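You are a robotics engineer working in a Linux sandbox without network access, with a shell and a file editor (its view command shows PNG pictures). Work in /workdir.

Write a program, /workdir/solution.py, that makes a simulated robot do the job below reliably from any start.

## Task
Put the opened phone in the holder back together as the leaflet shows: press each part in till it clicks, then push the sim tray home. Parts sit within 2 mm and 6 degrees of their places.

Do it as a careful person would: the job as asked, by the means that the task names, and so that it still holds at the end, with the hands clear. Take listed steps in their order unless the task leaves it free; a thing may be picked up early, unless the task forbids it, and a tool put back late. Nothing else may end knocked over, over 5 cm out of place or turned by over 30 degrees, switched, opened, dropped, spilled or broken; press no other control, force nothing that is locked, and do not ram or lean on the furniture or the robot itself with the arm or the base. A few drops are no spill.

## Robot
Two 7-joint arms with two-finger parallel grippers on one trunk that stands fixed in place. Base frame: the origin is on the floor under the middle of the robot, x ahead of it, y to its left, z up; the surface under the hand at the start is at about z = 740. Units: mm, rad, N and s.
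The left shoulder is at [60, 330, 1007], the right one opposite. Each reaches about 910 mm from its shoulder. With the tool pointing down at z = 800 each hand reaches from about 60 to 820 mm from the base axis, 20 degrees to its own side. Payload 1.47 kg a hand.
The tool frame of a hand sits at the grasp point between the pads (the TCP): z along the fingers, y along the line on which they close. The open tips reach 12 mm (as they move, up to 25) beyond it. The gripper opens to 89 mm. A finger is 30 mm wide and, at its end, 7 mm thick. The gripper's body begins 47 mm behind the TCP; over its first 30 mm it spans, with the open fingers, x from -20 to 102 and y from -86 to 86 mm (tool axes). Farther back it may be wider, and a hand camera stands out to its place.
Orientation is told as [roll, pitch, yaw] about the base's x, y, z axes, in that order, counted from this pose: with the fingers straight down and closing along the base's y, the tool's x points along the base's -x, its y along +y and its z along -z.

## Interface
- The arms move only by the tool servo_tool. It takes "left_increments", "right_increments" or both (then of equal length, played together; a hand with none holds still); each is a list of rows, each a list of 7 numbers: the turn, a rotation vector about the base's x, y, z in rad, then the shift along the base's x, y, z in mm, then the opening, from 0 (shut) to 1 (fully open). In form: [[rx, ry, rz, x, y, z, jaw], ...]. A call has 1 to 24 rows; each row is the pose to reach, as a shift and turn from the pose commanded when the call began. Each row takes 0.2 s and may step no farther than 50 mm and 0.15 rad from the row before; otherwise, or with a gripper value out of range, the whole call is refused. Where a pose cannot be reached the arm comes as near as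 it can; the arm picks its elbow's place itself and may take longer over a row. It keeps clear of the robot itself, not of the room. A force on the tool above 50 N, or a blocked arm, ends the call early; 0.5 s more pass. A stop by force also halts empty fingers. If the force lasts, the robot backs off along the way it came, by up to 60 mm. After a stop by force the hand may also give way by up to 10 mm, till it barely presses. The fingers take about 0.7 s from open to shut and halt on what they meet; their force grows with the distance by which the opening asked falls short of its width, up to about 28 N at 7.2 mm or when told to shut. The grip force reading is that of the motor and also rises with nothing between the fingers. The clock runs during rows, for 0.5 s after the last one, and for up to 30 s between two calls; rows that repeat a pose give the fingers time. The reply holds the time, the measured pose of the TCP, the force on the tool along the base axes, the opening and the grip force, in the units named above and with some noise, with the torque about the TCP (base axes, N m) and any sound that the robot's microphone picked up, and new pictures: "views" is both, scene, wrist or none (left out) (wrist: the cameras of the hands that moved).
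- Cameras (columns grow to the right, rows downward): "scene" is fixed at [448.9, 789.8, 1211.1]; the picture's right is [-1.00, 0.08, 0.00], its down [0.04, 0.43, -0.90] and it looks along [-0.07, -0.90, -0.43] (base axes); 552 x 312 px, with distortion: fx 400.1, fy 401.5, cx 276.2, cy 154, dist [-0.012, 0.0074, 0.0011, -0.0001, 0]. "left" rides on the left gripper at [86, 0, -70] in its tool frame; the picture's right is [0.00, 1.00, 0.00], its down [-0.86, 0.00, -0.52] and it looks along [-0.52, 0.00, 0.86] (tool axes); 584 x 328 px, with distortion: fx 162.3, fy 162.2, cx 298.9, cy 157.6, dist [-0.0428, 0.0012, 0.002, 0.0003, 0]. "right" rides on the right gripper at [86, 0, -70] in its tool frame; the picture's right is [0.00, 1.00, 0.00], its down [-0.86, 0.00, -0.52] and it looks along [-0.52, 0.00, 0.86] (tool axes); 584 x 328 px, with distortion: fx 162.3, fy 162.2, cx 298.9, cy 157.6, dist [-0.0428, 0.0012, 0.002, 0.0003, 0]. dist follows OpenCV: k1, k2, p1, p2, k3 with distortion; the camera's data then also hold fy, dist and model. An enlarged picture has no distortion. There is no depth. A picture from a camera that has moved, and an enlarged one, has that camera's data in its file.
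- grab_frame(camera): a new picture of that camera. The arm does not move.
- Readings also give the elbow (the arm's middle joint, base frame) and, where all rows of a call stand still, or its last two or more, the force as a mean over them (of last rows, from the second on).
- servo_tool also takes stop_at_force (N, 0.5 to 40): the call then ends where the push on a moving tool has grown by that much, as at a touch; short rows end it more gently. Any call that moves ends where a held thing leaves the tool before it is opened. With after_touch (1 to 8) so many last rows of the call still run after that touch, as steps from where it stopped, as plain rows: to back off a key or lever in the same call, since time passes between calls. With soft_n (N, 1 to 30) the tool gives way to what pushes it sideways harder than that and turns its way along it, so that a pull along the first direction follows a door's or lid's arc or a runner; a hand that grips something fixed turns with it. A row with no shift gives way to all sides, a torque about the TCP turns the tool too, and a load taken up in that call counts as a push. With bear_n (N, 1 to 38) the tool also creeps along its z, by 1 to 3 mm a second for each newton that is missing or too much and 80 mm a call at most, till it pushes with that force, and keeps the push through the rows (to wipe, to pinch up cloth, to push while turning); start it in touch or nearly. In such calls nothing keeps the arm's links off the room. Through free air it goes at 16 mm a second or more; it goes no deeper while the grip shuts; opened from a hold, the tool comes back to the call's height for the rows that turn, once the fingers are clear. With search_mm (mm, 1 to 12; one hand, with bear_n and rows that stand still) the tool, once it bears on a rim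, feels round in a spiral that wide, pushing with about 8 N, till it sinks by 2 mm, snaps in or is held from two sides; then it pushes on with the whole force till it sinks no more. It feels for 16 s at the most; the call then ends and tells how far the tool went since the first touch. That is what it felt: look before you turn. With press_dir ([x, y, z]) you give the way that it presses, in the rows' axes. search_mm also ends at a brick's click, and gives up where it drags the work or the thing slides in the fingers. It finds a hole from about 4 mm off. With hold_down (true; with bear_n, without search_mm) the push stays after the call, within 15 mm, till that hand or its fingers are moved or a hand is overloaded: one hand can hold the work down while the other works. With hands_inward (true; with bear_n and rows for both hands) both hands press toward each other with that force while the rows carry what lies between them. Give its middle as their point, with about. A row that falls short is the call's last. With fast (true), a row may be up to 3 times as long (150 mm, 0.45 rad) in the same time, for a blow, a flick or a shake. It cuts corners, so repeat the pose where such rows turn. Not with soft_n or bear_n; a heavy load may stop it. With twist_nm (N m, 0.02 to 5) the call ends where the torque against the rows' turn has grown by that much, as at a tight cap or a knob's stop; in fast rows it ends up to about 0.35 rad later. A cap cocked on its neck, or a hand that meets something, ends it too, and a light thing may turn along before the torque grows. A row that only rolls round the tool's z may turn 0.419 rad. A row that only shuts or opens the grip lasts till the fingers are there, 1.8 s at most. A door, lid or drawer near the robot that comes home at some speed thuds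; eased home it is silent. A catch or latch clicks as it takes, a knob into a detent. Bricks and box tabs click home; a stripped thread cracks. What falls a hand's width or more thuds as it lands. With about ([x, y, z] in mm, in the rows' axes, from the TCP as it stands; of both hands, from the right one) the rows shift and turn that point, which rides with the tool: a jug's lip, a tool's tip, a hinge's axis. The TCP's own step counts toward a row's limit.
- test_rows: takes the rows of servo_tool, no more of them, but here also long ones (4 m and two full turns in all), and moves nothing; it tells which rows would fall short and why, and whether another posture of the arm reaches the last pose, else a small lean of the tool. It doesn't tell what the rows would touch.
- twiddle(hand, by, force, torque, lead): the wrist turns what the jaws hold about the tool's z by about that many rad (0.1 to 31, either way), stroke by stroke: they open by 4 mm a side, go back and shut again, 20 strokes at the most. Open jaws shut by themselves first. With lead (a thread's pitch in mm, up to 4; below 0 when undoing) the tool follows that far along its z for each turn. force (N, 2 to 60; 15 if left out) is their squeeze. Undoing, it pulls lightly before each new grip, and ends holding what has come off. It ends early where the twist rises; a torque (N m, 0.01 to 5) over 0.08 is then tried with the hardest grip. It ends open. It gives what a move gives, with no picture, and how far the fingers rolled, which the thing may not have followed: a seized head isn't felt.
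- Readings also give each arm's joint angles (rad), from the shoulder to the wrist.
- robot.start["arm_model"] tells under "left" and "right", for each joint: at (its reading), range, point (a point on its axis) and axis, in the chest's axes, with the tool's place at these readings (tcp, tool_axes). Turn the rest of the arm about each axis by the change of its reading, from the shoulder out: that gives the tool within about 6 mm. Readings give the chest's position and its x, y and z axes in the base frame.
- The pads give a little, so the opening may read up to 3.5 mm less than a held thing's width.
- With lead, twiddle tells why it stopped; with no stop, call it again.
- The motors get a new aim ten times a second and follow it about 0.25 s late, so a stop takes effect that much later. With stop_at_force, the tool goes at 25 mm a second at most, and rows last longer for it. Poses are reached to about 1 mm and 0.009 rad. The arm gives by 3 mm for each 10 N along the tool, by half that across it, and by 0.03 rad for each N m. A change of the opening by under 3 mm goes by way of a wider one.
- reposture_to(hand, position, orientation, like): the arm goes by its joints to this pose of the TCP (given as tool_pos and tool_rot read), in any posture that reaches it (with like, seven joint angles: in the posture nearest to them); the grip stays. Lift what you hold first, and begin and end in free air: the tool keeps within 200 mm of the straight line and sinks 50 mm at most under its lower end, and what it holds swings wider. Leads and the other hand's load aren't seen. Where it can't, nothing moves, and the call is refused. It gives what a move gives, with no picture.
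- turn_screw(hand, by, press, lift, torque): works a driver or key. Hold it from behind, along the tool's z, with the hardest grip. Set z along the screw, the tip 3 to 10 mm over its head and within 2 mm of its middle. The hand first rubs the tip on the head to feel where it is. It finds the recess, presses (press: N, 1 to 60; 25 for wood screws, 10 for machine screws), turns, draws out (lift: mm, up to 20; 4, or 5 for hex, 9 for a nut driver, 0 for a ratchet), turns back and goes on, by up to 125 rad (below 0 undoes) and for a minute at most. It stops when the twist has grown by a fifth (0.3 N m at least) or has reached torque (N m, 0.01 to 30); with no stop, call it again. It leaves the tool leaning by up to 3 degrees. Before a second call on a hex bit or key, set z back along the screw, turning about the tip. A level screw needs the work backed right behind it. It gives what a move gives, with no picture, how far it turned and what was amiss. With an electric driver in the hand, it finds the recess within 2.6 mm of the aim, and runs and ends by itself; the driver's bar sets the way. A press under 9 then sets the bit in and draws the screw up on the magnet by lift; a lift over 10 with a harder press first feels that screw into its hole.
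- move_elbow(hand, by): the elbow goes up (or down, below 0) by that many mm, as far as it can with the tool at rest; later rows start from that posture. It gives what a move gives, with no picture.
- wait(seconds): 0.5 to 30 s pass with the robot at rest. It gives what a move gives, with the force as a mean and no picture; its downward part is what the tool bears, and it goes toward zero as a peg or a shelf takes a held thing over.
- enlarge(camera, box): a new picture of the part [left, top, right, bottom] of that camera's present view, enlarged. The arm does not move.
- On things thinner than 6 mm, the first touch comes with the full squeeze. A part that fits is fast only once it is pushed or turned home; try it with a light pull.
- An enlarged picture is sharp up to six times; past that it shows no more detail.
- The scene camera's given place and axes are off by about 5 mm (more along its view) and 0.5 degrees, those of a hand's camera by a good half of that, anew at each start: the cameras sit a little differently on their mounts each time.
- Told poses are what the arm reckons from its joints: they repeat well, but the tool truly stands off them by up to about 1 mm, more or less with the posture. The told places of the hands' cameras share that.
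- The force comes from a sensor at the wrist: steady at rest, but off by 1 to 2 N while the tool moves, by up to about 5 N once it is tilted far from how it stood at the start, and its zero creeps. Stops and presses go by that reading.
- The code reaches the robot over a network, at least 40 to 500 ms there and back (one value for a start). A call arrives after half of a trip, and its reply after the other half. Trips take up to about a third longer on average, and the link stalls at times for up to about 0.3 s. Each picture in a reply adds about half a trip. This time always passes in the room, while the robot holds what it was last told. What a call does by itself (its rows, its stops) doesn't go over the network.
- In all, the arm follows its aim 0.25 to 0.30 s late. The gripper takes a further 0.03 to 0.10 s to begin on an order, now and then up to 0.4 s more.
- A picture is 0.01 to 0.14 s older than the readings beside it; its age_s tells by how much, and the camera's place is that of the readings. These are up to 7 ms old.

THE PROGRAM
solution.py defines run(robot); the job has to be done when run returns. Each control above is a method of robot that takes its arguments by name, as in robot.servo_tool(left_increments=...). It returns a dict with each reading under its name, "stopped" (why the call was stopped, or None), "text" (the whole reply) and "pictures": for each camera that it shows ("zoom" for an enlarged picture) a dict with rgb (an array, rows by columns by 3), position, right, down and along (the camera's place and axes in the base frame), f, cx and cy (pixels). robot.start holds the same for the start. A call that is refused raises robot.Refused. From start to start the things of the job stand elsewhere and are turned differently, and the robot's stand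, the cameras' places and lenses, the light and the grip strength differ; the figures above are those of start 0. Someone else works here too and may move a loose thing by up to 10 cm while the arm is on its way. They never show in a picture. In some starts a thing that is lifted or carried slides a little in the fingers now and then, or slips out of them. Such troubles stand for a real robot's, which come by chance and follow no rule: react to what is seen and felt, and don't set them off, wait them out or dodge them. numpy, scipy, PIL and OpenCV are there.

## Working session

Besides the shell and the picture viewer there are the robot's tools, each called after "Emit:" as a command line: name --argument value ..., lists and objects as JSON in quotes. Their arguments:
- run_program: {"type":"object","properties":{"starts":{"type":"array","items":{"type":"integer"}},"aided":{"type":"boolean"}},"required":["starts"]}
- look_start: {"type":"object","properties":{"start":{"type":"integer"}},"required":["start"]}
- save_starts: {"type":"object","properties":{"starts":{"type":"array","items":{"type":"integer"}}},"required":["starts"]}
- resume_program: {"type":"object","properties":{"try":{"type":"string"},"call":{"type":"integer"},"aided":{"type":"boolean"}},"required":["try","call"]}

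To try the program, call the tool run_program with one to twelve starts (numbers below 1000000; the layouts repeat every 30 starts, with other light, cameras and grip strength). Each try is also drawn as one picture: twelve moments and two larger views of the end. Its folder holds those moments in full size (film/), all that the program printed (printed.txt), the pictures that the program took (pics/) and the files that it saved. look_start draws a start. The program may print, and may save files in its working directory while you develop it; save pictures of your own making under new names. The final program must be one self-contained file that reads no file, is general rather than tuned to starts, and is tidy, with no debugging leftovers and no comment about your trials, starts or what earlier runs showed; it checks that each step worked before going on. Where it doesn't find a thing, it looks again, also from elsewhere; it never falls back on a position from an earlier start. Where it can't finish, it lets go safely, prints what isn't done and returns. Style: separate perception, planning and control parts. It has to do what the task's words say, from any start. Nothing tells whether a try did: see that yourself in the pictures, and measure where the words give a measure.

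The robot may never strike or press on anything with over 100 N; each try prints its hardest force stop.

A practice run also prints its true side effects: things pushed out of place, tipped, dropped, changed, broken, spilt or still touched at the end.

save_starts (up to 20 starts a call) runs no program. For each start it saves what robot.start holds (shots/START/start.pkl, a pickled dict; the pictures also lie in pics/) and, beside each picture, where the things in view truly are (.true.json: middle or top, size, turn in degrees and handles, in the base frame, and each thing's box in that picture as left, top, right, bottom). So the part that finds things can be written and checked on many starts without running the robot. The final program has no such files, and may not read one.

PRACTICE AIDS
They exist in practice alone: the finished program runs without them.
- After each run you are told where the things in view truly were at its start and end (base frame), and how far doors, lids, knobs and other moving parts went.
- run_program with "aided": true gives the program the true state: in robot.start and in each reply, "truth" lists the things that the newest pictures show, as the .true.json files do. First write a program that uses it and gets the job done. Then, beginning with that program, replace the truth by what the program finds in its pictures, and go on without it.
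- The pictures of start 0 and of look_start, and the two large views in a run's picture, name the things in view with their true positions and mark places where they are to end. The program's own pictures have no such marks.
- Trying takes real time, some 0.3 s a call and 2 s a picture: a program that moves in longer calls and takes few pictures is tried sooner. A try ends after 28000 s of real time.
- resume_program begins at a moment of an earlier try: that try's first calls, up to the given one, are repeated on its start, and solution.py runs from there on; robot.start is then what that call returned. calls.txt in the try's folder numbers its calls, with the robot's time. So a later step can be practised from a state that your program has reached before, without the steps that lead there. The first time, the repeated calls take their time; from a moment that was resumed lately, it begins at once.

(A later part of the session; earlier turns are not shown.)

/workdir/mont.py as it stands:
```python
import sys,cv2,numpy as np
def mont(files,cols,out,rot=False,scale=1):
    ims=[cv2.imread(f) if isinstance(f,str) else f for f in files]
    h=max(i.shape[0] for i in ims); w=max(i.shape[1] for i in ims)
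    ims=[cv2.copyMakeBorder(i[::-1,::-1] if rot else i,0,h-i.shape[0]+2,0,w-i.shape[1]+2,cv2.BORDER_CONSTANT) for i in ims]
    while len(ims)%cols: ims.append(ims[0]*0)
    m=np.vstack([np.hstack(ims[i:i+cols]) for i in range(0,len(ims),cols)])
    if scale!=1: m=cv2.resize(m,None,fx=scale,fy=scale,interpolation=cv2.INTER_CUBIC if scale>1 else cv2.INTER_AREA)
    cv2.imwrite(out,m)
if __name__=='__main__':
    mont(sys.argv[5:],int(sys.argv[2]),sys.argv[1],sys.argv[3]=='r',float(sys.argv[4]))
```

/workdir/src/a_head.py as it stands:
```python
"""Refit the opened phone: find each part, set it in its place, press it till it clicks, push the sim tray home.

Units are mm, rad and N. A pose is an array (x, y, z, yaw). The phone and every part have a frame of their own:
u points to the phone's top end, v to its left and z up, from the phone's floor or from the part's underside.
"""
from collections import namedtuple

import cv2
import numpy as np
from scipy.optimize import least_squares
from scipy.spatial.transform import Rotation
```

View /workdir/pics/a.png

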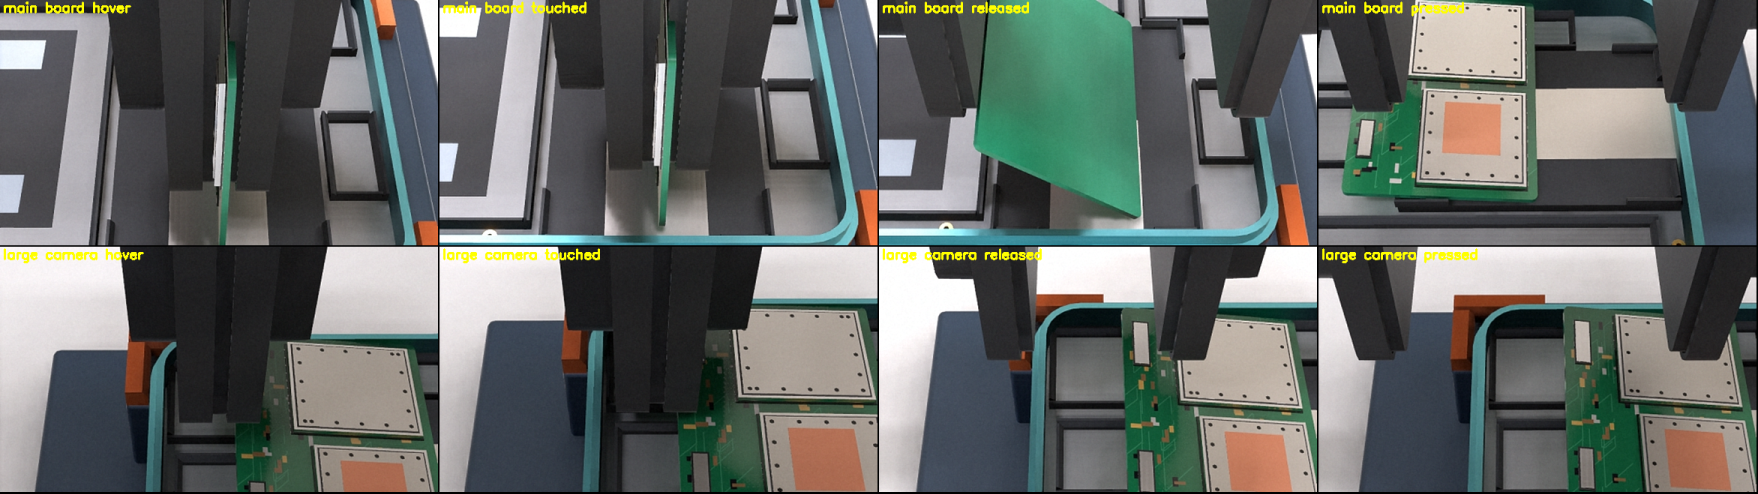

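```bash
cd /workdir; ls runs/009_start0/film; python3 - <<'E'
import glob,cv2
from mont import mont
F=sorted(glob.glob('runs/009_start0/film/*.png')); ims=[cv2.imread(f) for f in F]; h,w=ims[0].shape[:2]; print(h,w)
mont([i[int(h*.42):,int(w*.3):int(w*.68)] for i in ims],6,'pics/a.png',scale=1.3*552/w)
E
```

```text
00_0s.png
01_12s.png
02_24s.png
03_36s.png
04_49s.png
05_61s.png
06_73s.png
07_85s.png
08_96s.png
09_107s.png
10_122s.png
11_132s.png
400 640
```

View /workdir/pics/a.png

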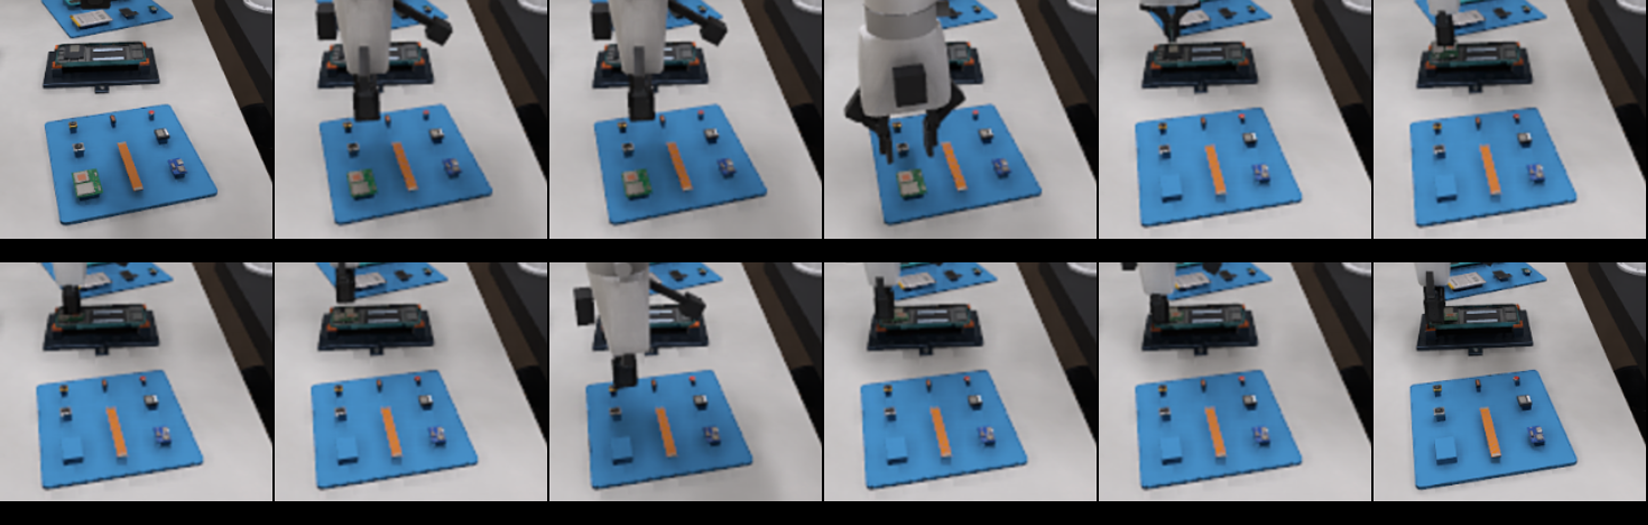

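```bash
cd /workdir && ls && cat mk.sh && wc -l src/*.py explib.py
```

```text
ba1.py
ba2.py
ba3.py
cal0L.npy
cal0R.npy
core_dev.py
explib.py
lib0.py
mk.sh
models0.py
mont.py
pics
prof.py
refine.py
runs
sh.py
shots
solution.py
src
start0
t4.py
tl.py
tl2.py
vis.py
#!/bin/bash
cat src/a_head.py src/b_geom.py src/c_models.py src/d_view.py src/e_shape.py explib.py - > solution.py
   12 src/a_head.py
   31 src/b_geom.py
   47 src/c_models.py
   47 src/d_view.py
   88 src/e_shape.py
   85 explib.py
  310 total
```

```bash
cd /workdir && cat src/a_head.py src/b_geom.py src/c_models.py src/d_view.py src/e_shape.py
```

```text
"""Refit the opened phone: find each part, set it in its place, press it till it clicks, push the sim tray home.

Units are mm, rad and N. A pose is an array (x, y, z, yaw). The phone and every part have a frame of their own:
u points to the phone's top end, v to its left and z up, from the phone's floor or from the part's underside.
"""
from collections import namedtuple

import cv2
import numpy as np
from scipy.optimize import least_squares
from scipy.spatial.transform import Rotation


# ---------------------------------------------------------------------------------------------------------------------
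# Geometry
# ---------------------------------------------------------------------------------------------------------------------

def wrap(angle):
    return (angle + np.pi) % (2 * np.pi) - np.pi


def turn(yaw):
    c, s = np.cos(yaw), np.sin(yaw)
    return np.array([[c, -s, 0], [s, c, 0], [0, 0, 1]])


def to_world(pose, points):
    return np.asarray(points, float) @ turn(pose[3]).T + pose[:3]


def to_local(pose, points):
    return (np.asarray(points, float) - pose[:3]) @ turn(pose[3])


def compose(pose, inner):
    """The pose `inner`, given in the frame of `pose`, in the base frame."""
    return np.append(to_world(pose, inner[:3]), pose[3] + inner[3])


def relative(pose, other):
    """The pose `other` in the frame of `pose`."""
    return np.append(to_local(pose, other[:3]), wrap(other[3] - pose[3]))


# ---------------------------------------------------------------------------------------------------------------------
# The phone and its parts
# ---------------------------------------------------------------------------------------------------------------------

Slab = namedtuple("Slab", "u v length width corner bottom top colour")

SILVER, BLACK, WHITE, COPPER = (185, 176, 170), (50, 50, 53), (240, 235, 238), (200, 128, 98)

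LOOKS = {
    "main board": [
        (0, 0, 33, 46, 1, 0, 1, (50, 112, 75)), (3.6, 11.5, 21.5, 19.1, 0, 1.1, 2.05, SILVER),
        (5.3, -11, 18.6, 20, 0, 1.1, 2.05, SILVER), (5, -9.5, 10.1, 11.1, 0, 2.15, 2.15, COPPER),
        (-13.4, 14.4, 2.55, 9.3, 0, 1.35, 1.35, SILVER), (-13.4, -12.05, 2.2, 7.35, 0, 1.35, 1.35, SILVER)],
    "large camera": [
        (0, 0, 14.9, 14.9, 0.3, 0, 3.9, SILVER), (0, 0, 12, 12, 6, 4.2, 4.9, BLACK),
        (0, 0, 4.2, 4.2, 2.1, 5.15, 5.15, SILVER), (0, 0, 3, 3, 1.5, 5.15, 5.15, BLACK)],
    "small camera": [
        (0, 0, 11.9, 11.9, 0.3, 0, 3.6, (195, 150, 75)), (0, 0, 9.6, 9.6, 4.8, 3.85, 4.5, BLACK),
        (0, 0, 3.4, 3.4, 1.7, 4.75, 4.75, SILVER), (0, 0, 2.4, 2.4, 1.2, 4.75, 4.75, BLACK)],
    "earpiece": [(0, 0, 7, 16, 0.3, 0, 3.15, BLACK), (0, 0, 3.8, 12.2, 1.9, 3.5, 3.5, COPPER)],
    "vibration motor": [(0, 0, 10, 10, 5, 0, 3, (165, 165, 172)), (0, 0, 8.1, 8.1, 4.05, 3.6, 3.6, (210, 62, 60))],
    "charging board": [
        (0, 0, 18, 30, 1, 0, 1.1, (55, 80, 150)), (-3, 8, 8.1, 10.1, 0, 1.3, 3.1, SILVER),
        (-5.3, -4.55, 7.3, 8.7, 0.8, 1.7, 3.75, SILVER), (5.5, 0, 3.7, 9.9, 0, 1.2, 3.3, BLACK),
        (5.5, 0, 2.55, 8.4, 0, 3.4, 3.4, SILVER)],
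    "loudspeaker": [
        (0, 0, 18, 20, 0.8, 0, 3.95, (62, 63, 68)), (2.4, 0, 9.2, 14.1, 1.5, 4.5, 4.5, SILVER),
        (-6.5, 0, 3.15, 14.15, 0, 4.5, 4.5, WHITE)],
    "battery": [
        (0, 0, 77.6, 57.8, 0.5, 0, 3.5, (185, 180, 180)), (36.4, 0, 4.8, 57.6, 0, 4.2, 4.2, (215, 168, 45)),
        (36, -22.1, 6, 6, 0, 4.3, 4.3, BLACK)],
    "ribbon": [
        (0, 0, 98.1, 12.1, 0, 0.1, 0.3, (195, 120, 60)), (46.7, 0, 4, 10.1, 0, 0.35, 0.35, SILVER),
        (-46.7, 0, 4, 10.1, 0, 0.35, 0.35, SILVER)],
    "shield": [
        (4, 0, 24, 44, 2, 0.6, 0.9, (66, 66, 70)), (-10.5, 13, 11, 18, 1, 0.6, 0.9, (66, 66, 70)),
        *[(u, v, 2.9, 2.9, 1.45, 1, 1, SILVER) for u in (13, -5) for v in (19.05, -19.6)]],
    "cover": [(0, 0, 158, 75, 9, 0, 3, (55, 160, 165)), (56.7, 25.5, 37.3, 18, 7, 4, 4.8, BLACK)],
    "sim tray": [
        (0, 0, 15, 27.4, 1, 0, 1.35, (85, 158, 158)), (0, 5, 8.9, 12.3, 0.5, 1.35, 1.35, WHITE),
        (0, 5, 7.1, 9, 1.2, 1.35, 1.35, (202, 157, 78))],
}

BATTERY_BED = [(-13, 0, 66, 48, 0, 0, 0, (70, 70, 72)), (-13, 17, 54.1, 8.1, 0, 0.05, 0.05, (190, 205, 230)),
               (-13, -17, 54.1, 8.1, 0, 0.05, 0.05, (190, 205, 230))]


# ---------------------------------------------------------------------------------------------------------------------
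# Perception
# ---------------------------------------------------------------------------------------------------------------------

class View:
    """A picture and its camera. `mount` corrects the told camera: a turn and a shift in the camera's own axes."""

    def __init__(self, picture, mount=np.zeros(6)):
        self.picture = picture
        left, _, right = np.linalg.svd(np.stack([picture[k] for k in ("right", "down", "along")], 1))
        told = left @ right
        self.axes = told @ Rotation.from_rotvec(mount[:3]).as_matrix()
        self.position = np.asarray(picture["position"], float) + told @ mount[3:]
        self.focal = np.array([picture["f"], picture.get("fy", picture["f"])], float)
        self.centre = np.array([picture["cx"], picture["cy"]], float)
        self.dist = picture.get("dist")

    @property
    def rgb(self):
        return self.picture["rgb"]

    def project(self, points):
        local = (np.asarray(points, float) - self.position) @ self.axes
        depth = np.maximum(local[..., 2], 1e-3)
        x, y = local[..., 0] / depth, local[..., 1] / depth
        if self.dist is not None:
            k1, k2, p1, p2, k3 = self.dist
            r2 = np.minimum(x * x + y * y, 6.0)
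            radial = 1 + r2 * (k1 + r2 * (k2 + r2 * k3))
            x, y = (x * radial + 2 * p1 * x * y + p2 * (r2 + 2 * x * x),
                    y * radial + 2 * p2 * x * y + p1 * (r2 + 2 * y * y))
        return np.stack([x, y], -1) * self.focal + self.centre

    def inside(self, pixels, margin=0):
        height, width = self.rgb.shape[:2]
        return np.all((pixels >= margin) & (pixels <= np.array([width, height]) - 1 - margin), axis=-1)

    def scale(self, point):
        """Pixels per mm at that point."""
        return self.focal[0] / max((np.asarray(point[:3]) - self.position) @ self.axes[:, 2], 1.0)

    def slide_to(self, pose, z):
        """The pose moved along the line of sight to the height z."""
        ray = pose[:3] - self.position
        return np.append(self.position + ray * (z - self.position[2]) / ray[2], pose[3])


class Shape:
    """What a thing looks like: slabs with rounded corners, listed from the lowest up, and points along their edges."""

    def __init__(self, slabs, spacing=None):
        self.slabs = [Slab(*s) for s in slabs]
        rims = [self.rim(s, spacing or np.clip((s.length + s.width) / 30, 0.5, 2.5)) for s in self.slabs]
        self.radius = max(np.hypot(*points.T).max() for points, _ in rims)
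        self.height = max(s.top for s in self.slabs)
        columns = []
        for i, (slab, (points, normals)) in enumerate(zip(self.slabs, rims)):
            inner, outer = self.slab_at(points - 0.2 * normals), self.slab_at(points + 0.2 * normals)
            colours = np.array([s.colour for s in self.slabs], float)
            contrast = (colours[outer] - colours[i]) * (outer >= 0)[:, None]
            keep = (inner == i) & (outer < i) & ((outer < 0) | contrast.any(1))
            heights = np.tile([slab.bottom, slab.top], (len(points), 1))
            columns.append(np.column_stack([points, normals, heights, contrast, np.full(len(points), i)])[keep])
        table = np.vstack(columns)
        self.points, self.normals, self.heights, self.contrast = np.split(table[:, :9], [2, 4, 6], axis=1)
        self.contrast = self.contrast / np.maximum(np.linalg.norm(self.contrast, axis=1, keepdims=True), 1)
        self.owner = table[:, 9].astype(int)

    @staticmethod
    def rim(slab, spacing):
        """Points along a slab's outline and the outward normals there; sharp corners are left out."""
        half = np.array([slab.length, slab.width]) / 2 - slab.corner
        points, normals = [], []
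        for quarter in range(4):
            normal = np.round(turn(quarter * np.pi / 2)[:2, 0])
            along = np.array([-normal[1], normal[0]])
            reach = abs(along) @ half
            count = int(round(2 * reach / spacing))
            for t in (np.arange(count) + 0.5) / max(count, 1) * 2 - 1:
                points.append(normal * (half + slab.corner) + along * t * max(reach - 0.2, 0))
                normals.append(normal)
            count = int(round(slab.corner * np.pi / 2 / spacing)) if slab.corner > 0.9 else 0
            for angle in (quarter + (np.arange(count) + 0.5) / max(count, 1)) * np.pi / 2:
                normals.append(turn(angle)[:2, 0])
                points.append((normal + along) * half + slab.corner * normals[-1])
        return np.array(points) + [slab.u, slab.v], np.array(normals)

    def slab_at(self, points, slant=(0.0, 0.0)):
        """The uppermost slab at each point, or -1. With `slant`, a slab is shifted by that much per mm of height."""
        found = np.full(points.shape[:-1], -1)
        for i, s in enumerate(self.slabs):
            offset = points - [s.u, s.v] - np.multiply(slant, s.top - self.height)
            over = np.maximum(abs(offset) - (np.array([s.length, s.width]) / 2 - s.corner), 0)
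            found[np.hypot(over[..., 0], over[..., 1]) <= s.corner] = i
        return found

    def edges(self, pose, eye):
        """Edge points and outward normals in the base frame: a slab shows its foot toward the eye, else its top."""
        facing = ((to_local(pose, eye)[:2] - self.points) * self.normals).sum(1) > 0
        z = np.where(facing, self.heights[:, 0], self.heights[:, 1])
        normals = np.column_stack([self.normals, np.zeros(len(z))]) @ turn(pose[3]).T
        return to_world(pose, np.column_stack([self.points, z])), normals


def trace_edges(view, shape, pose, reach):
    """Seek each edge point of the shape within `reach` pixels. Gives the pixels found, their normals and validity."""
    points, normals = shape.edges(pose, view.position)
    pixels = view.project(points)
    along = view.project(points + 0.1 * np.cross([0, 0, 1], normals)) - pixels
    along /= np.maximum(np.linalg.norm(along, axis=1, keepdims=True), 1e-9)
    across = np.stack([-along[:, 1], along[:, 0]], 1)
    across *= np.sign(((view.project(points + 0.1 * normals) - pixels) * across).sum(1, keepdims=True))
    image = cv2.GaussianBlur(view.rgb.astype(np.float32), (0, 0), 0.8)
    steps = np.arange(-reach - 1, reach + 1.01, 0.5)
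    profile = 0
    for side in (-1.2, 0, 1.2):
        at = (pixels[:, None] + side * along[:, None] + steps[None, :, None] * across[:, None]).astype(np.float32)
        profile = profile + cv2.remap(image, at[..., 0], at[..., 1], cv2.INTER_CUBIC) / 3
    change, steps = profile[:, 2:] - profile[:, :-2], steps[1:-1]
    strength = np.where(shape.contrast.any(1)[:, None], (change * shape.contrast[:, None]).sum(2),
                        np.linalg.norm(change, axis=2))
    peak = (strength[:, 1:-1] >= strength[:, :-2]) & (strength[:, 1:-1] > strength[:, 2:])
    merit = np.sqrt(np.maximum(strength[:, 1:-1], 0)) * peak * np.exp(-0.5 * (steps[1:-1] / reach) ** 2)
    rows, best = np.arange(len(pixels)), merit.argmax(1) + 1
    before, top, after = (strength[rows, best + k] for k in (-1, 0, 1))
    offset = steps[best] + 0.5 * np.clip(0.5 * (before - after) / np.minimum(before - 2 * top + after, -1e-6), -1, 1)
    valid = view.inside(pixels, reach + 2) & (merit.max(1) > 0) & (top > 4)
    return pixels + offset[:, None] * across, across, valid


def edge_errors(view, shape, pose, traced):
    pixels, across, valid = traced
    return ((view.project(shape.edges(pose, view.position)[0]) - pixels) * across).sum(1)[valid]
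```

```bash
cd /workdir && cat explib.py core_dev.py sh.py; cat solution.py | tail -50
```

```text
import pickle
np.set_printoptions(precision=2,suppress=True,linewidth=150)
R0=np.diag([-1.,1.,-1.])
def rpy(r,p,y): return Rotation.from_euler('xyz',[r,p,y]).as_matrix()@R0
def reach(g): return np.interp(g,[0,8.1,18.1,35.9,58.1,75.8,88.8],[24.3,24.9,25.1,24.1,21.3,16.8,12.2])
MOUNT={'left':np.array([-2.145e-3,0.687e-3,-1.403e-3,3.051,-0.077,6.457]),'right':np.array([-1.965e-3,-0.168e-3,3.888e-3,1.776,-0.923,1.54])}
PHONE={'left':np.array([460.21,-49.77,770.24,0.001]),'right':np.array([460.03,-51.04,770.3,0.0])}
PP={'main board':(480.76,265.03,754.26,10.1),'large camera':(493.46,196.25,754.3,10.3),'small camera':(503.26,141.96,754.3,10.3),'earpiece':(444.19,131.34,754,10.3),'vibration motor':(385.11,120.73,754.1,10.2),'loudspeaker':(375.34,174.72,754.3,10.2),'charging board':(362.88,243.59,754.24,10.1),'ribbon':(425.48,234.51,754.1,100.3),'battery':(480.36,-244.21,754.5,21),'shield':(397.89,-275.56,754.6,20.8),'sim tray':(342.11,-292.2,754.6,20.9),'cover':(468.38,-377.18,757.4,20.8)}
PP={k:np.array([*v[:3],np.radians(v[3])]) for k,v in PP.items()}
SEAT={'main board':(47.5,-10.1,2.05),'large camera':(66,25.5,0),'small camera':(46.5,25.5,0),'earpiece':(71.5,-9,0),'vibration motor':(-65.5,28,0),'charging board':(-65.5,4.5,0),'loudspeaker':(-65.5,-23.2,0),'battery':(-12.5,0,0),'ribbon':(-12.9,4.4,4.3),'shield':(47.5,-10.1,4.2),'cover':(0,0,2.5)}
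SH={k:Shape(v) for k,v in LOOKS.items()}
SHOTS={}
class Arm:
    def __init__(s,robot,side):
        s.robot=robot; s.side=side; s.r=r=robot.start
        s.p=np.array(r[side+'_tool_pos'],float); s.R=rpy(*r[side+'_tool_rot']); s.jaw=r[side+'_finger_gap']/88.8
    def get(s,k): return np.array(s.r[s.side+'_'+k])
    @property
    def pos(s): return s.get('tool_pos')
    def st(s,tag=''):
        snd=[l for l in s.r['text'].split('\n') if not l.startswith(('left','right','chest','clock')) or 'hand' in l.split(':')[0]]
        g=float(s.get('finger_gap')); tip=s.pos+s.R@[0,0,reach(g)]
        print(tag,'t',s.r['clock'],'tip',tip,'inphone',to_local(PHONE[s.side],tip),'F',s.get('wrist_force'),'gap',g,'gf',s.get('grip_force'),[x[:70] for x in snd])
    def rows(s,rows,**kw):
        s.r=s.robot.servo_tool(**{s.side+'_increments':[[float(x) for x in r] for r in rows]},**kw); return s.r
    def go(s,p=None,R=None,gap=None,step=40,hold=1,**kw):
        p=s.p.copy() if p is None else np.array(p,float); R=s.R if R is None else R; jaw=s.jaw if gap is None else gap/88.8
        while True:
            d=p-s.p; w=Rotation.from_matrix(R@s.R.T).as_rotvec()
            n=max(1,int(np.ceil(max(np.linalg.norm(d)/step,np.linalg.norm(w)/0.14))))
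            m=min(n,24-hold)
            rows=[[*(w*i/n),*(d*i/n),jaw] for i in range(1,m+1)]
            s.rows(rows+[rows[-1]]*hold,**kw)
            s.p=s.p+d*m/n; s.R=Rotation.from_rotvec(w*m/n).as_matrix()@s.R; s.jaw=jaw
            if s.r['stopped']: s.p=s.pos
            if m==n or s.r['stopped']: return s.r
    def touch(s,dz,f=2,step=0.8):
        return s.go(s.p+[0,0,-dz],step=step,hold=0,stop_at_force=f)
    def look(s,name,P,k=6):
        R=rpy(*s.get('tool_rot')); C=s.pos+R@np.array([86,0,-70.])
        pic=dict(position=C,right=R@np.array([0,1,0.]),down=R@np.array([-0.8556,0,-0.5177]),along=R@np.array([-0.5177,0,0.8556]),f=162.3,cx=298.9,cy=157.6)
        u,v=View(pic,MOUNT[s.side]).project(P[:3]); w,h=584/k/2,328/k/2
        u=np.clip(u,w,584-w); v=np.clip(v,h,328-h)
        z=s.robot.enlarge(camera=s.side,box=[float(u-w),float(v-h),float(u+w),float(v+h)])['pictures']['zoom']
        SHOTS[name]=z; pickle.dump(SHOTS,open('shots.pkl','wb'))
        return View(z,MOUNT[s.side])
def fit(v,sh,pose,free=(0,1,3),rads=(10,6,4,3)):
    pose=np.array(pose,float); free=list(free)
    for rad in rads:
        o=trace_edges(v,sh,pose,rad)
        def f(d):
            q=pose.copy(); q[free]+=d; return np.r_[edge_errors(v,sh,q,o),d*1e-2]
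        r=least_squares(f,np.zeros(len(free)),loss='cauchy',f_scale=max(.4,rad/5),x_scale='jac'); pose[free]+=r.x
    return pose,(abs(r.fun[:-len(free)])<1).sum()/len(o[2])
def pick(A,n,gyaw,tipz,off=(0,0),width=None,squeeze=None):
    p=PP[n]; s=SH[n].slabs[0]; w=width or (s.width if abs(np.sin(gyaw))<0.5 else s.length)
    R=rpy(0,0,p[3]+gyaw); c=to_world(p,[*off,tipz])+[0,0,reach(w)]
    A.go([*A.p[:2],max(A.p[2],830)]); A.go(c+[0,0,45],R,gap=min(w+8,88.8)); A.go(c+[0,0,5],step=15); A.go(c,step=2); A.go(A.p+c-A.pos); A.st('at grip')
    A.go(gap=0 if squeeze is None else w-squeeze,hold=3); A.st('gripped')
    A.go(c+[0,0,5],step=2); A.go(c+[0,0,40],step=12); A.st('lifted')
    A.held=relative(np.r_[c,p[3]+gyaw],p); A.w=w; A.gyaw=gyaw
def inhand(A,n,tag,k=6):
    hand=np.r_[A.pos,A.get('tool_rot')[2]]; e=compose(hand,A.held); v=A.look(tag,e,k)
    q,sc=fit(v,SH[n],e); q4,sc4=fit(v,SH[n],q,(0,1,2,3),(3,3))
    print('  inhand',relative(hand,q)-A.held,round(sc,2),relative(hand,q4)-A.held,round(sc4,2)); A.held=relative(hand,q)
def put(A,n,k=6,f=2,yaw=0):
    seat=compose(PHONE[A.side],np.r_[SEAT[n],0]); hy=seat[3]+A.gyaw
    tgt=lambda: seat[:3]-turn(hy)@A.held[:3]
    A.go(tgt()+[0,0,25],rpy(0,0,hy),step=25); A.go(tgt()+[0,0,8],step=6)
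    inhand(A,n,n+' hover',k)
    A.go(A.p+tgt()+[0,0,6]-A.pos); A.st('hover')
    A.touch(9,f); A.st('touched'); print('  part vs seat',A.pos-tgt())
    A.look(n+' touched',seat,k)
    A.go(gap=min(A.w+4,88.8),hold=2); A.st('opened'); A.go(A.p+[0,0,15],step=5); check(A,n,'released',k)
def check(A,n,tag,k=6):
    seat=compose(PHONE[A.side],np.r_[SEAT[n],0]); v=A.look(n+' '+tag,seat,k)
    q,sc=fit(v,SH[n],seat); print('  seen',tag,relative(seat,q),round(sc,2))
def press(A,uv,yaw=0,R=None,pt=(0,0,24.3),steps=8,dz=3.0,z0=10):
    R=rpy(0,0,yaw) if R is None else R
    c=to_world(PHONE[A.side],[*uv,z0])-R@np.array(pt)
    A.go(c+[0,0,8],R,gap=0,hold=3); A.go(c,step=4); A.touch(10); A.st('press touch'); print('   point',to_local(PHONE[A.side],A.pos+R@np.array(pt)))
    for i in range(steps):
        A.go(A.p+[0,0,-dz],step=1,hold=2); A.st('   press')
        if 'click' in A.r['text']: break
    A.go(c+[0,0,10],step=4); A.st('up')
import os
_d=os.path.dirname(os.path.abspath(__file__))
for f in ('a_head','b_geom','c_models','d_view','e_shape'): exec(open(f'{_d}/src/{f}.py').read())
def overlay(view,shape,pose,k=1,crop=None):
    im=cv2.resize(np.ascontiguousarray(view.rgb[...,::-1]),None,fx=k,fy=k,interpolation=cv2.INTER_CUBIC)
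    px=(view.project(shape.edges(pose,view.position)[0])+0.5)*k-0.5
    for p in px:
        if abs(p).max()<1e4: cv2.circle(im,tuple(int(round(a*16)) for a in p),12,(0,0,255),-1,cv2.LINE_AA,4)
    if crop:
        c=px.mean(0); im=cv2.getRectSubPix(im,crop,(float(round(c[0])),float(round(c[1]))))
    return im[::-1,::-1].copy()
import pickle,sys,glob,cv2,numpy as np
from mont import mont
d=sorted(glob.glob('runs/*'))[-1]; S=pickle.load(open(d+'/shots.pkl','rb')); ims=[]
for n,p in S.items():
    if len(sys.argv)>3 and not any(a in n for a in sys.argv[3:]): continue
    im=p['rgb'][::-1,::-1,::-1].copy(); cv2.putText(im,n,(4,16),0,0.6,(0,255,255),2); ims.append(im)
mont(ims,int(sys.argv[1]),'pics/a.png',scale=float(sys.argv[2]))
def fit(v,sh,pose,free=(0,1,3),rads=(10,6,4,3)):
    pose=np.array(pose,float); free=list(free)
    for rad in rads:
        o=trace_edges(v,sh,pose,rad)
        def f(d):
            q=pose.copy(); q[free]+=d; return np.r_[edge_errors(v,sh,q,o),d*1e-2]
        r=least_squares(f,np.zeros(len(free)),loss='cauchy',f_scale=max(.4,rad/5),x_scale='jac'); pose[free]+=r.x
    return pose,(abs(r.fun[:-len(free)])<1).sum()/len(o[2])
def pick(A,n,gyaw,tipz,off=(0,0),width=None,squeeze=None):
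    p=PP[n]; s=SH[n].slabs[0]; w=width or (s.width if abs(np.sin(gyaw))<0.5 else s.length)
    R=rpy(0,0,p[3]+gyaw); c=to_world(p,[*off,tipz])+[0,0,reach(w)]
    A.go([*A.p[:2],max(A.p[2],830)]); A.go(c+[0,0,45],R,gap=min(w+8,88.8)); A.go(c+[0,0,5],step=15); A.go(c,step=2); A.go(A.p+c-A.pos); A.st('at grip')
    A.go(gap=0 if squeeze is None else w-squeeze,hold=3); A.st('gripped')
    A.go(c+[0,0,5],step=2); A.go(c+[0,0,40],step=12); A.st('lifted')
    A.held=relative(np.r_[c,p[3]+gyaw],p); A.w=w; A.gyaw=gyaw
def inhand(A,n,tag,k=6):
    hand=np.r_[A.pos,A.get('tool_rot')[2]]; e=compose(hand,A.held); v=A.look(tag,e,k)
    q,sc=fit(v,SH[n],e); q4,sc4=fit(v,SH[n],q,(0,1,2,3),(3,3))
    print('  inhand',relative(hand,q)-A.held,round(sc,2),relative(hand,q4)-A.held,round(sc4,2)); A.held=relative(hand,q)
def put(A,n,k=6,f=2,yaw=0):
    seat=compose(PHONE[A.side],np.r_[SEAT[n],0]); hy=seat[3]+A.gyaw
    tgt=lambda: seat[:3]-turn(hy)@A.held[:3]
    A.go(tgt()+[0,0,25],rpy(0,0,hy),step=25); A.go(tgt()+[0,0,8],step=6)
    inhand(A,n,n+' hover',k)
    A.go(A.p+tgt()+[0,0,6]-A.pos); A.st('hover')
    A.touch(9,f); A.st('touched'); print('  part vs seat',A.pos-tgt())
    A.look(n+' touched',seat,k)
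    A.go(gap=min(A.w+4,88.8),hold=2); A.st('opened'); A.go(A.p+[0,0,15],step=5); check(A,n,'released',k)
def check(A,n,tag,k=6):
    seat=compose(PHONE[A.side],np.r_[SEAT[n],0]); v=A.look(n+' '+tag,seat,k)
    q,sc=fit(v,SH[n],seat); print('  seen',tag,relative(seat,q),round(sc,2))
def press(A,uv,yaw=0,R=None,pt=(0,0,24.3),steps=8,dz=3.0,z0=10):
    R=rpy(0,0,yaw) if R is None else R
    c=to_world(PHONE[A.side],[*uv,z0])-R@np.array(pt)
    A.go(c+[0,0,8],R,gap=0,hold=3); A.go(c,step=4); A.touch(10); A.st('press touch'); print('   point',to_local(PHONE[A.side],A.pos+R@np.array(pt)))
    for i in range(steps):
        A.go(A.p+[0,0,-dz],step=1,hold=2); A.st('   press')
        if 'click' in A.r['text']: break
    A.go(c+[0,0,10],step=4); A.st('up')
def run(robot):
    L=Arm(robot,'left'); Rr=Arm(robot,'right')
    Rr.go([400,-400,1000])
    L.go([470,200,850])
    for d in (0.2,0.2,0.2,-0.4,-0.2,0.5,-0.5,1,-1,2,-2,4,-4):
        L.go(L.p+[d,0,0],hold=3); print(d,L.pos-L.p)
    for i in range(4):
        L.go(L.p+[0,0,-2],step=0.8,hold=2); print('z',L.pos-L.p)
    pick(L,'main board',np.pi/2,-0.3); put(L,'main board'); press(L,(50,-10)); L.go(gap=40,hold=2); check(L,'main board','pressed')
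    pick(L,'large camera',0,2.4); put(L,'large camera'); press(L,(66,25.5)); L.go(gap=40,hold=2); check(L,'large camera','pressed')
    print(L.r['text'])
```

```bash
cd /workdir && ls runs runs/009_start0 runs/009_start0/* pics | head -120; cat runs/009_start0/printed.txt | cut -c1-220 | sed -n 18,60p
```

```text
runs/009_start0/calls.txt
runs/009_start0/film.png
runs/009_start0/printed.txt
runs/009_start0/shots.pkl
runs/009_start0/solution.py

pics:
a.png
b.png
c.png
m0.png
m1.png

runs:
003_start0
004_start0
005_start0
006_start0
007_start0
008_start0
009_start0

runs/009_start0:
calls.txt
film
film.png
pics
printed.txt
shots.pkl
solution.py

runs/009_start0/film:
00_0s.png
01_12s.png
02_24s.png
03_36s.png
04_49s.png
05_61s.png
06_73s.png
07_85s.png
08_96s.png
09_107s.png
10_122s.png
11_132s.png

runs/009_start0/pics:
000_left.json
000_left.png
000_right.json
000_right.png
000_scene.json
000_scene.png
038_zoom.json
038_zoom.png
041_zoom.json
041_zoom.png
045_zoom.json
045_zoom.png
063_zoom.json
063_zoom.png
077_zoom.json
077_zoom.png
081_zoom.json
081_zoom.png
085_zoom.json
085_zoom.png
102_zoom.json
102_zoom.png
at grip t 39.7 tip [481.4  264.7  754.76] inphone [ 21.5  314.45 -15.48] F [-0.1 -0.1  0. ] gap 41.1 gf 0.1 []
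gripped t 42.1 tip [481.5  264.7  754.16] inphone [ 21.6  314.45 -16.08] F [ 0.4 -0.1  1.3] gap 1.9 gf 24.3 []
lifted t 45.1 tip [480.6  265.3  793.66] inphone [ 20.71 315.05  23.42] F [-0.1  0.  -0.1] gap 1.9 gf 24.3 []
  inhand [-0.68 -0.62  0.   -0.  ] 0.08 [-0.35 -0.57 -0.43 -0.  ] 0.09
hover t 51.9 tip [507.3  -59.6  778.56] inphone [47.08 -9.88  8.32] F [0.  0.1 0. ] gap 1.9 gf 24.4 []
touched t 53.8 tip [507.7  -59.5  776.36] inphone [47.48 -9.78  6.12] F [0.1 0.  0.8] gap 1.9 gf 24.0 ['stopped in row 6 (left hand): the force on the tool changed by as much']
  part vs seat [ 0.6  -0.36  4.55]
opened t 55.8 tip [507.7  -59.5  776.79] inphone [47.48 -9.78  6.55] F [0.  0.1 0.1] gap 36.6 gf 0.1 []
  seen released [ 0.88 -0.35  0.    0.  ] 0.1
press touch t 64.6 tip [509.1 -58.5 774.8] inphone [48.88 -8.78  4.56] F [0.7 0.1 1. ] gap 0.0 gf 22.8 ['stopped in row 7 (left hand): the held thing left the tool; the comman']
   point [48.88 -8.78  4.56]
   press t 66.3 tip [509.1 -58.7 774.4] inphone [48.88 -8.98  4.16] F [-0.8  0.9  5.4] gap 0.0 gf 22.8 []
   press t 68.1 tip [509.9 -59.1 774.2] inphone [49.68 -9.38  3.96] F [-2.6  1.8  8.9] gap 0.0 gf 22.8 []
   press t 69.8 tip [510.3 -59.1 773.9] inphone [50.08 -9.38  3.66] F [-3.4  3.2 13.5] gap 0.0 gf 22.7 []
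   press t 71.5 tip [510.7 -59.1 773.8] inphone [50.48 -9.38  3.56] F [-4.7  4.6 18.2] gap 0.0 gf 22.4 []
   press t 73.2 tip [510.8 -59.2 773.6] inphone [50.58 -9.48  3.36] F [-7.4  6.3 23.4] gap 0.0 gf 22.2 []
   press t 75.0 tip [510.8 -59.3 773.5] inphone [50.58 -9.58  3.26] F [-9.9  8.  28. ] gap 0.0 gf 22.8 []
   press t 76.7 tip [511.  -59.6 773.4] inphone [50.78 -9.88  3.16] F [-12.2   8.6  33.7] gap 0.0 gf 22.6 []
   press t 78.4 tip [511.  -59.6 773.3] inphone [50.78 -9.88  3.06] F [-13.2   9.4  35.8] gap 0.0 gf 22.6 []
up t 81.4 tip [510.  -59.3 789.9] inphone [49.78 -9.58 19.66] F [ 0.   0.2 -0.1] gap 0.0 gf 22.8 []
  seen pressed [ 0.59 -0.3   0.   -0.02] 0.14
at grip t 91.1 tip [493.5  196.1  756.87] inphone [ 33.54 245.84 -13.37] F [0.2 0.  0.1] gap 22.9 gf 0.0 []
gripped t 93.0 tip [494.3 196.2 759.1] inphone [ 34.34 245.94 -11.14] F [0.  0.9 3.9] gap 0.0 gf 22.2 []
lifted t 96.1 tip [493.8 196.4 797.7] inphone [ 33.84 246.14  27.46] F [ 0.1  0.1 -0.2] gap 0.0 gf 22.8 []
  inhand [-1.1  -0.37  0.    0.01] 0.11 [-1.34 -0.37  0.39  0.01] 0.11
hover t 101.8 tip [527.8 -23.3 779.1] inphone [67.62 26.4   8.86] F [ 0.  -0.1  0.1] gap 0.0 gf 22.6 []
touched t 104.1 tip [526.8 -23.7 775.4] inphone [66.62 26.    5.16] F [0.2 0.  0.6] gap 0.0 gf 21.6 ['stopped in row 8 (left hand): the force on the tool changed by as much']
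  part vs seat [-0.48  0.13  2.02]
opened t 105.9 tip [527.4  -23.4  775.64] inphone [67.22 26.3   5.4 ] F [0.6 0.9 2.6] gap 18.9 gf 0.2 []
  seen released [-0.46 -0.18  0.    0.  ] 0.2
press touch t 113.1 tip [526.8 -24.6 775.3] inphone [66.62 25.1   5.06] F [0.1 0.  0.3] gap 0.0 gf 21.9 ['stopped in row 9 (left hand): the force on the tool changed by as much']
   point [66.62 25.1   5.06]
   press t 114.9 tip [527.2 -24.7 775.1] inphone [67.02 25.    4.86] F [-2.   1.3  5.2] gap 0.0 gf 22.1 []
   press t 116.6 tip [527.1 -24.7 775. ] inphone [66.92 25.    4.76] F [-3.5  2.5 10.2] gap 0.0 gf 21.9 []
   press t 118.3 tip [527.1 -24.7 774.9] inphone [66.92 25.    4.66] F [-6.3  4.4 15.4] gap 0.0 gf 21.7 []
   press t 120.2 tip [527.3 -24.8 774.8] inphone [67.11 24.9   4.56] F [-8.9  5.7 20.7] gap 0.0 gf 21.9 []
   press t 121.9 tip [527.5 -25.1 774.8] inphone [67.31 24.6   4.56] F [-10.3   6.7  24.1] gap 0.0 gf 22.3 []
   press t 123.7 tip [527.9 -25.3 774.7] inphone [67.71 24.4   4.46] F [-12.7   7.4  29.2] gap 0.0 gf 21.9 []
   press t 125.4 tip [527.9 -25.3 774.6] inphone [67.71 24.4   4.36] F [-13.8   8.5  33.9] gap 0.0 gf 21.8 []
   press t 127.1 tip [528.  -25.3 774.6] inphone [67.81 24.4   4.36] F [-16.5  10.2  39.4] gap 0.0 gf 22.1 []
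up t 130.0 tip [525.9 -23.7 789.5] inphone [65.72 26.   19.26] F [-0.1  0.1 -0.2] gap 0.0 gf 22.2 []
  seen pressed [0.3  0.27 0.   0.01] 0.23
clock: 131.8
```

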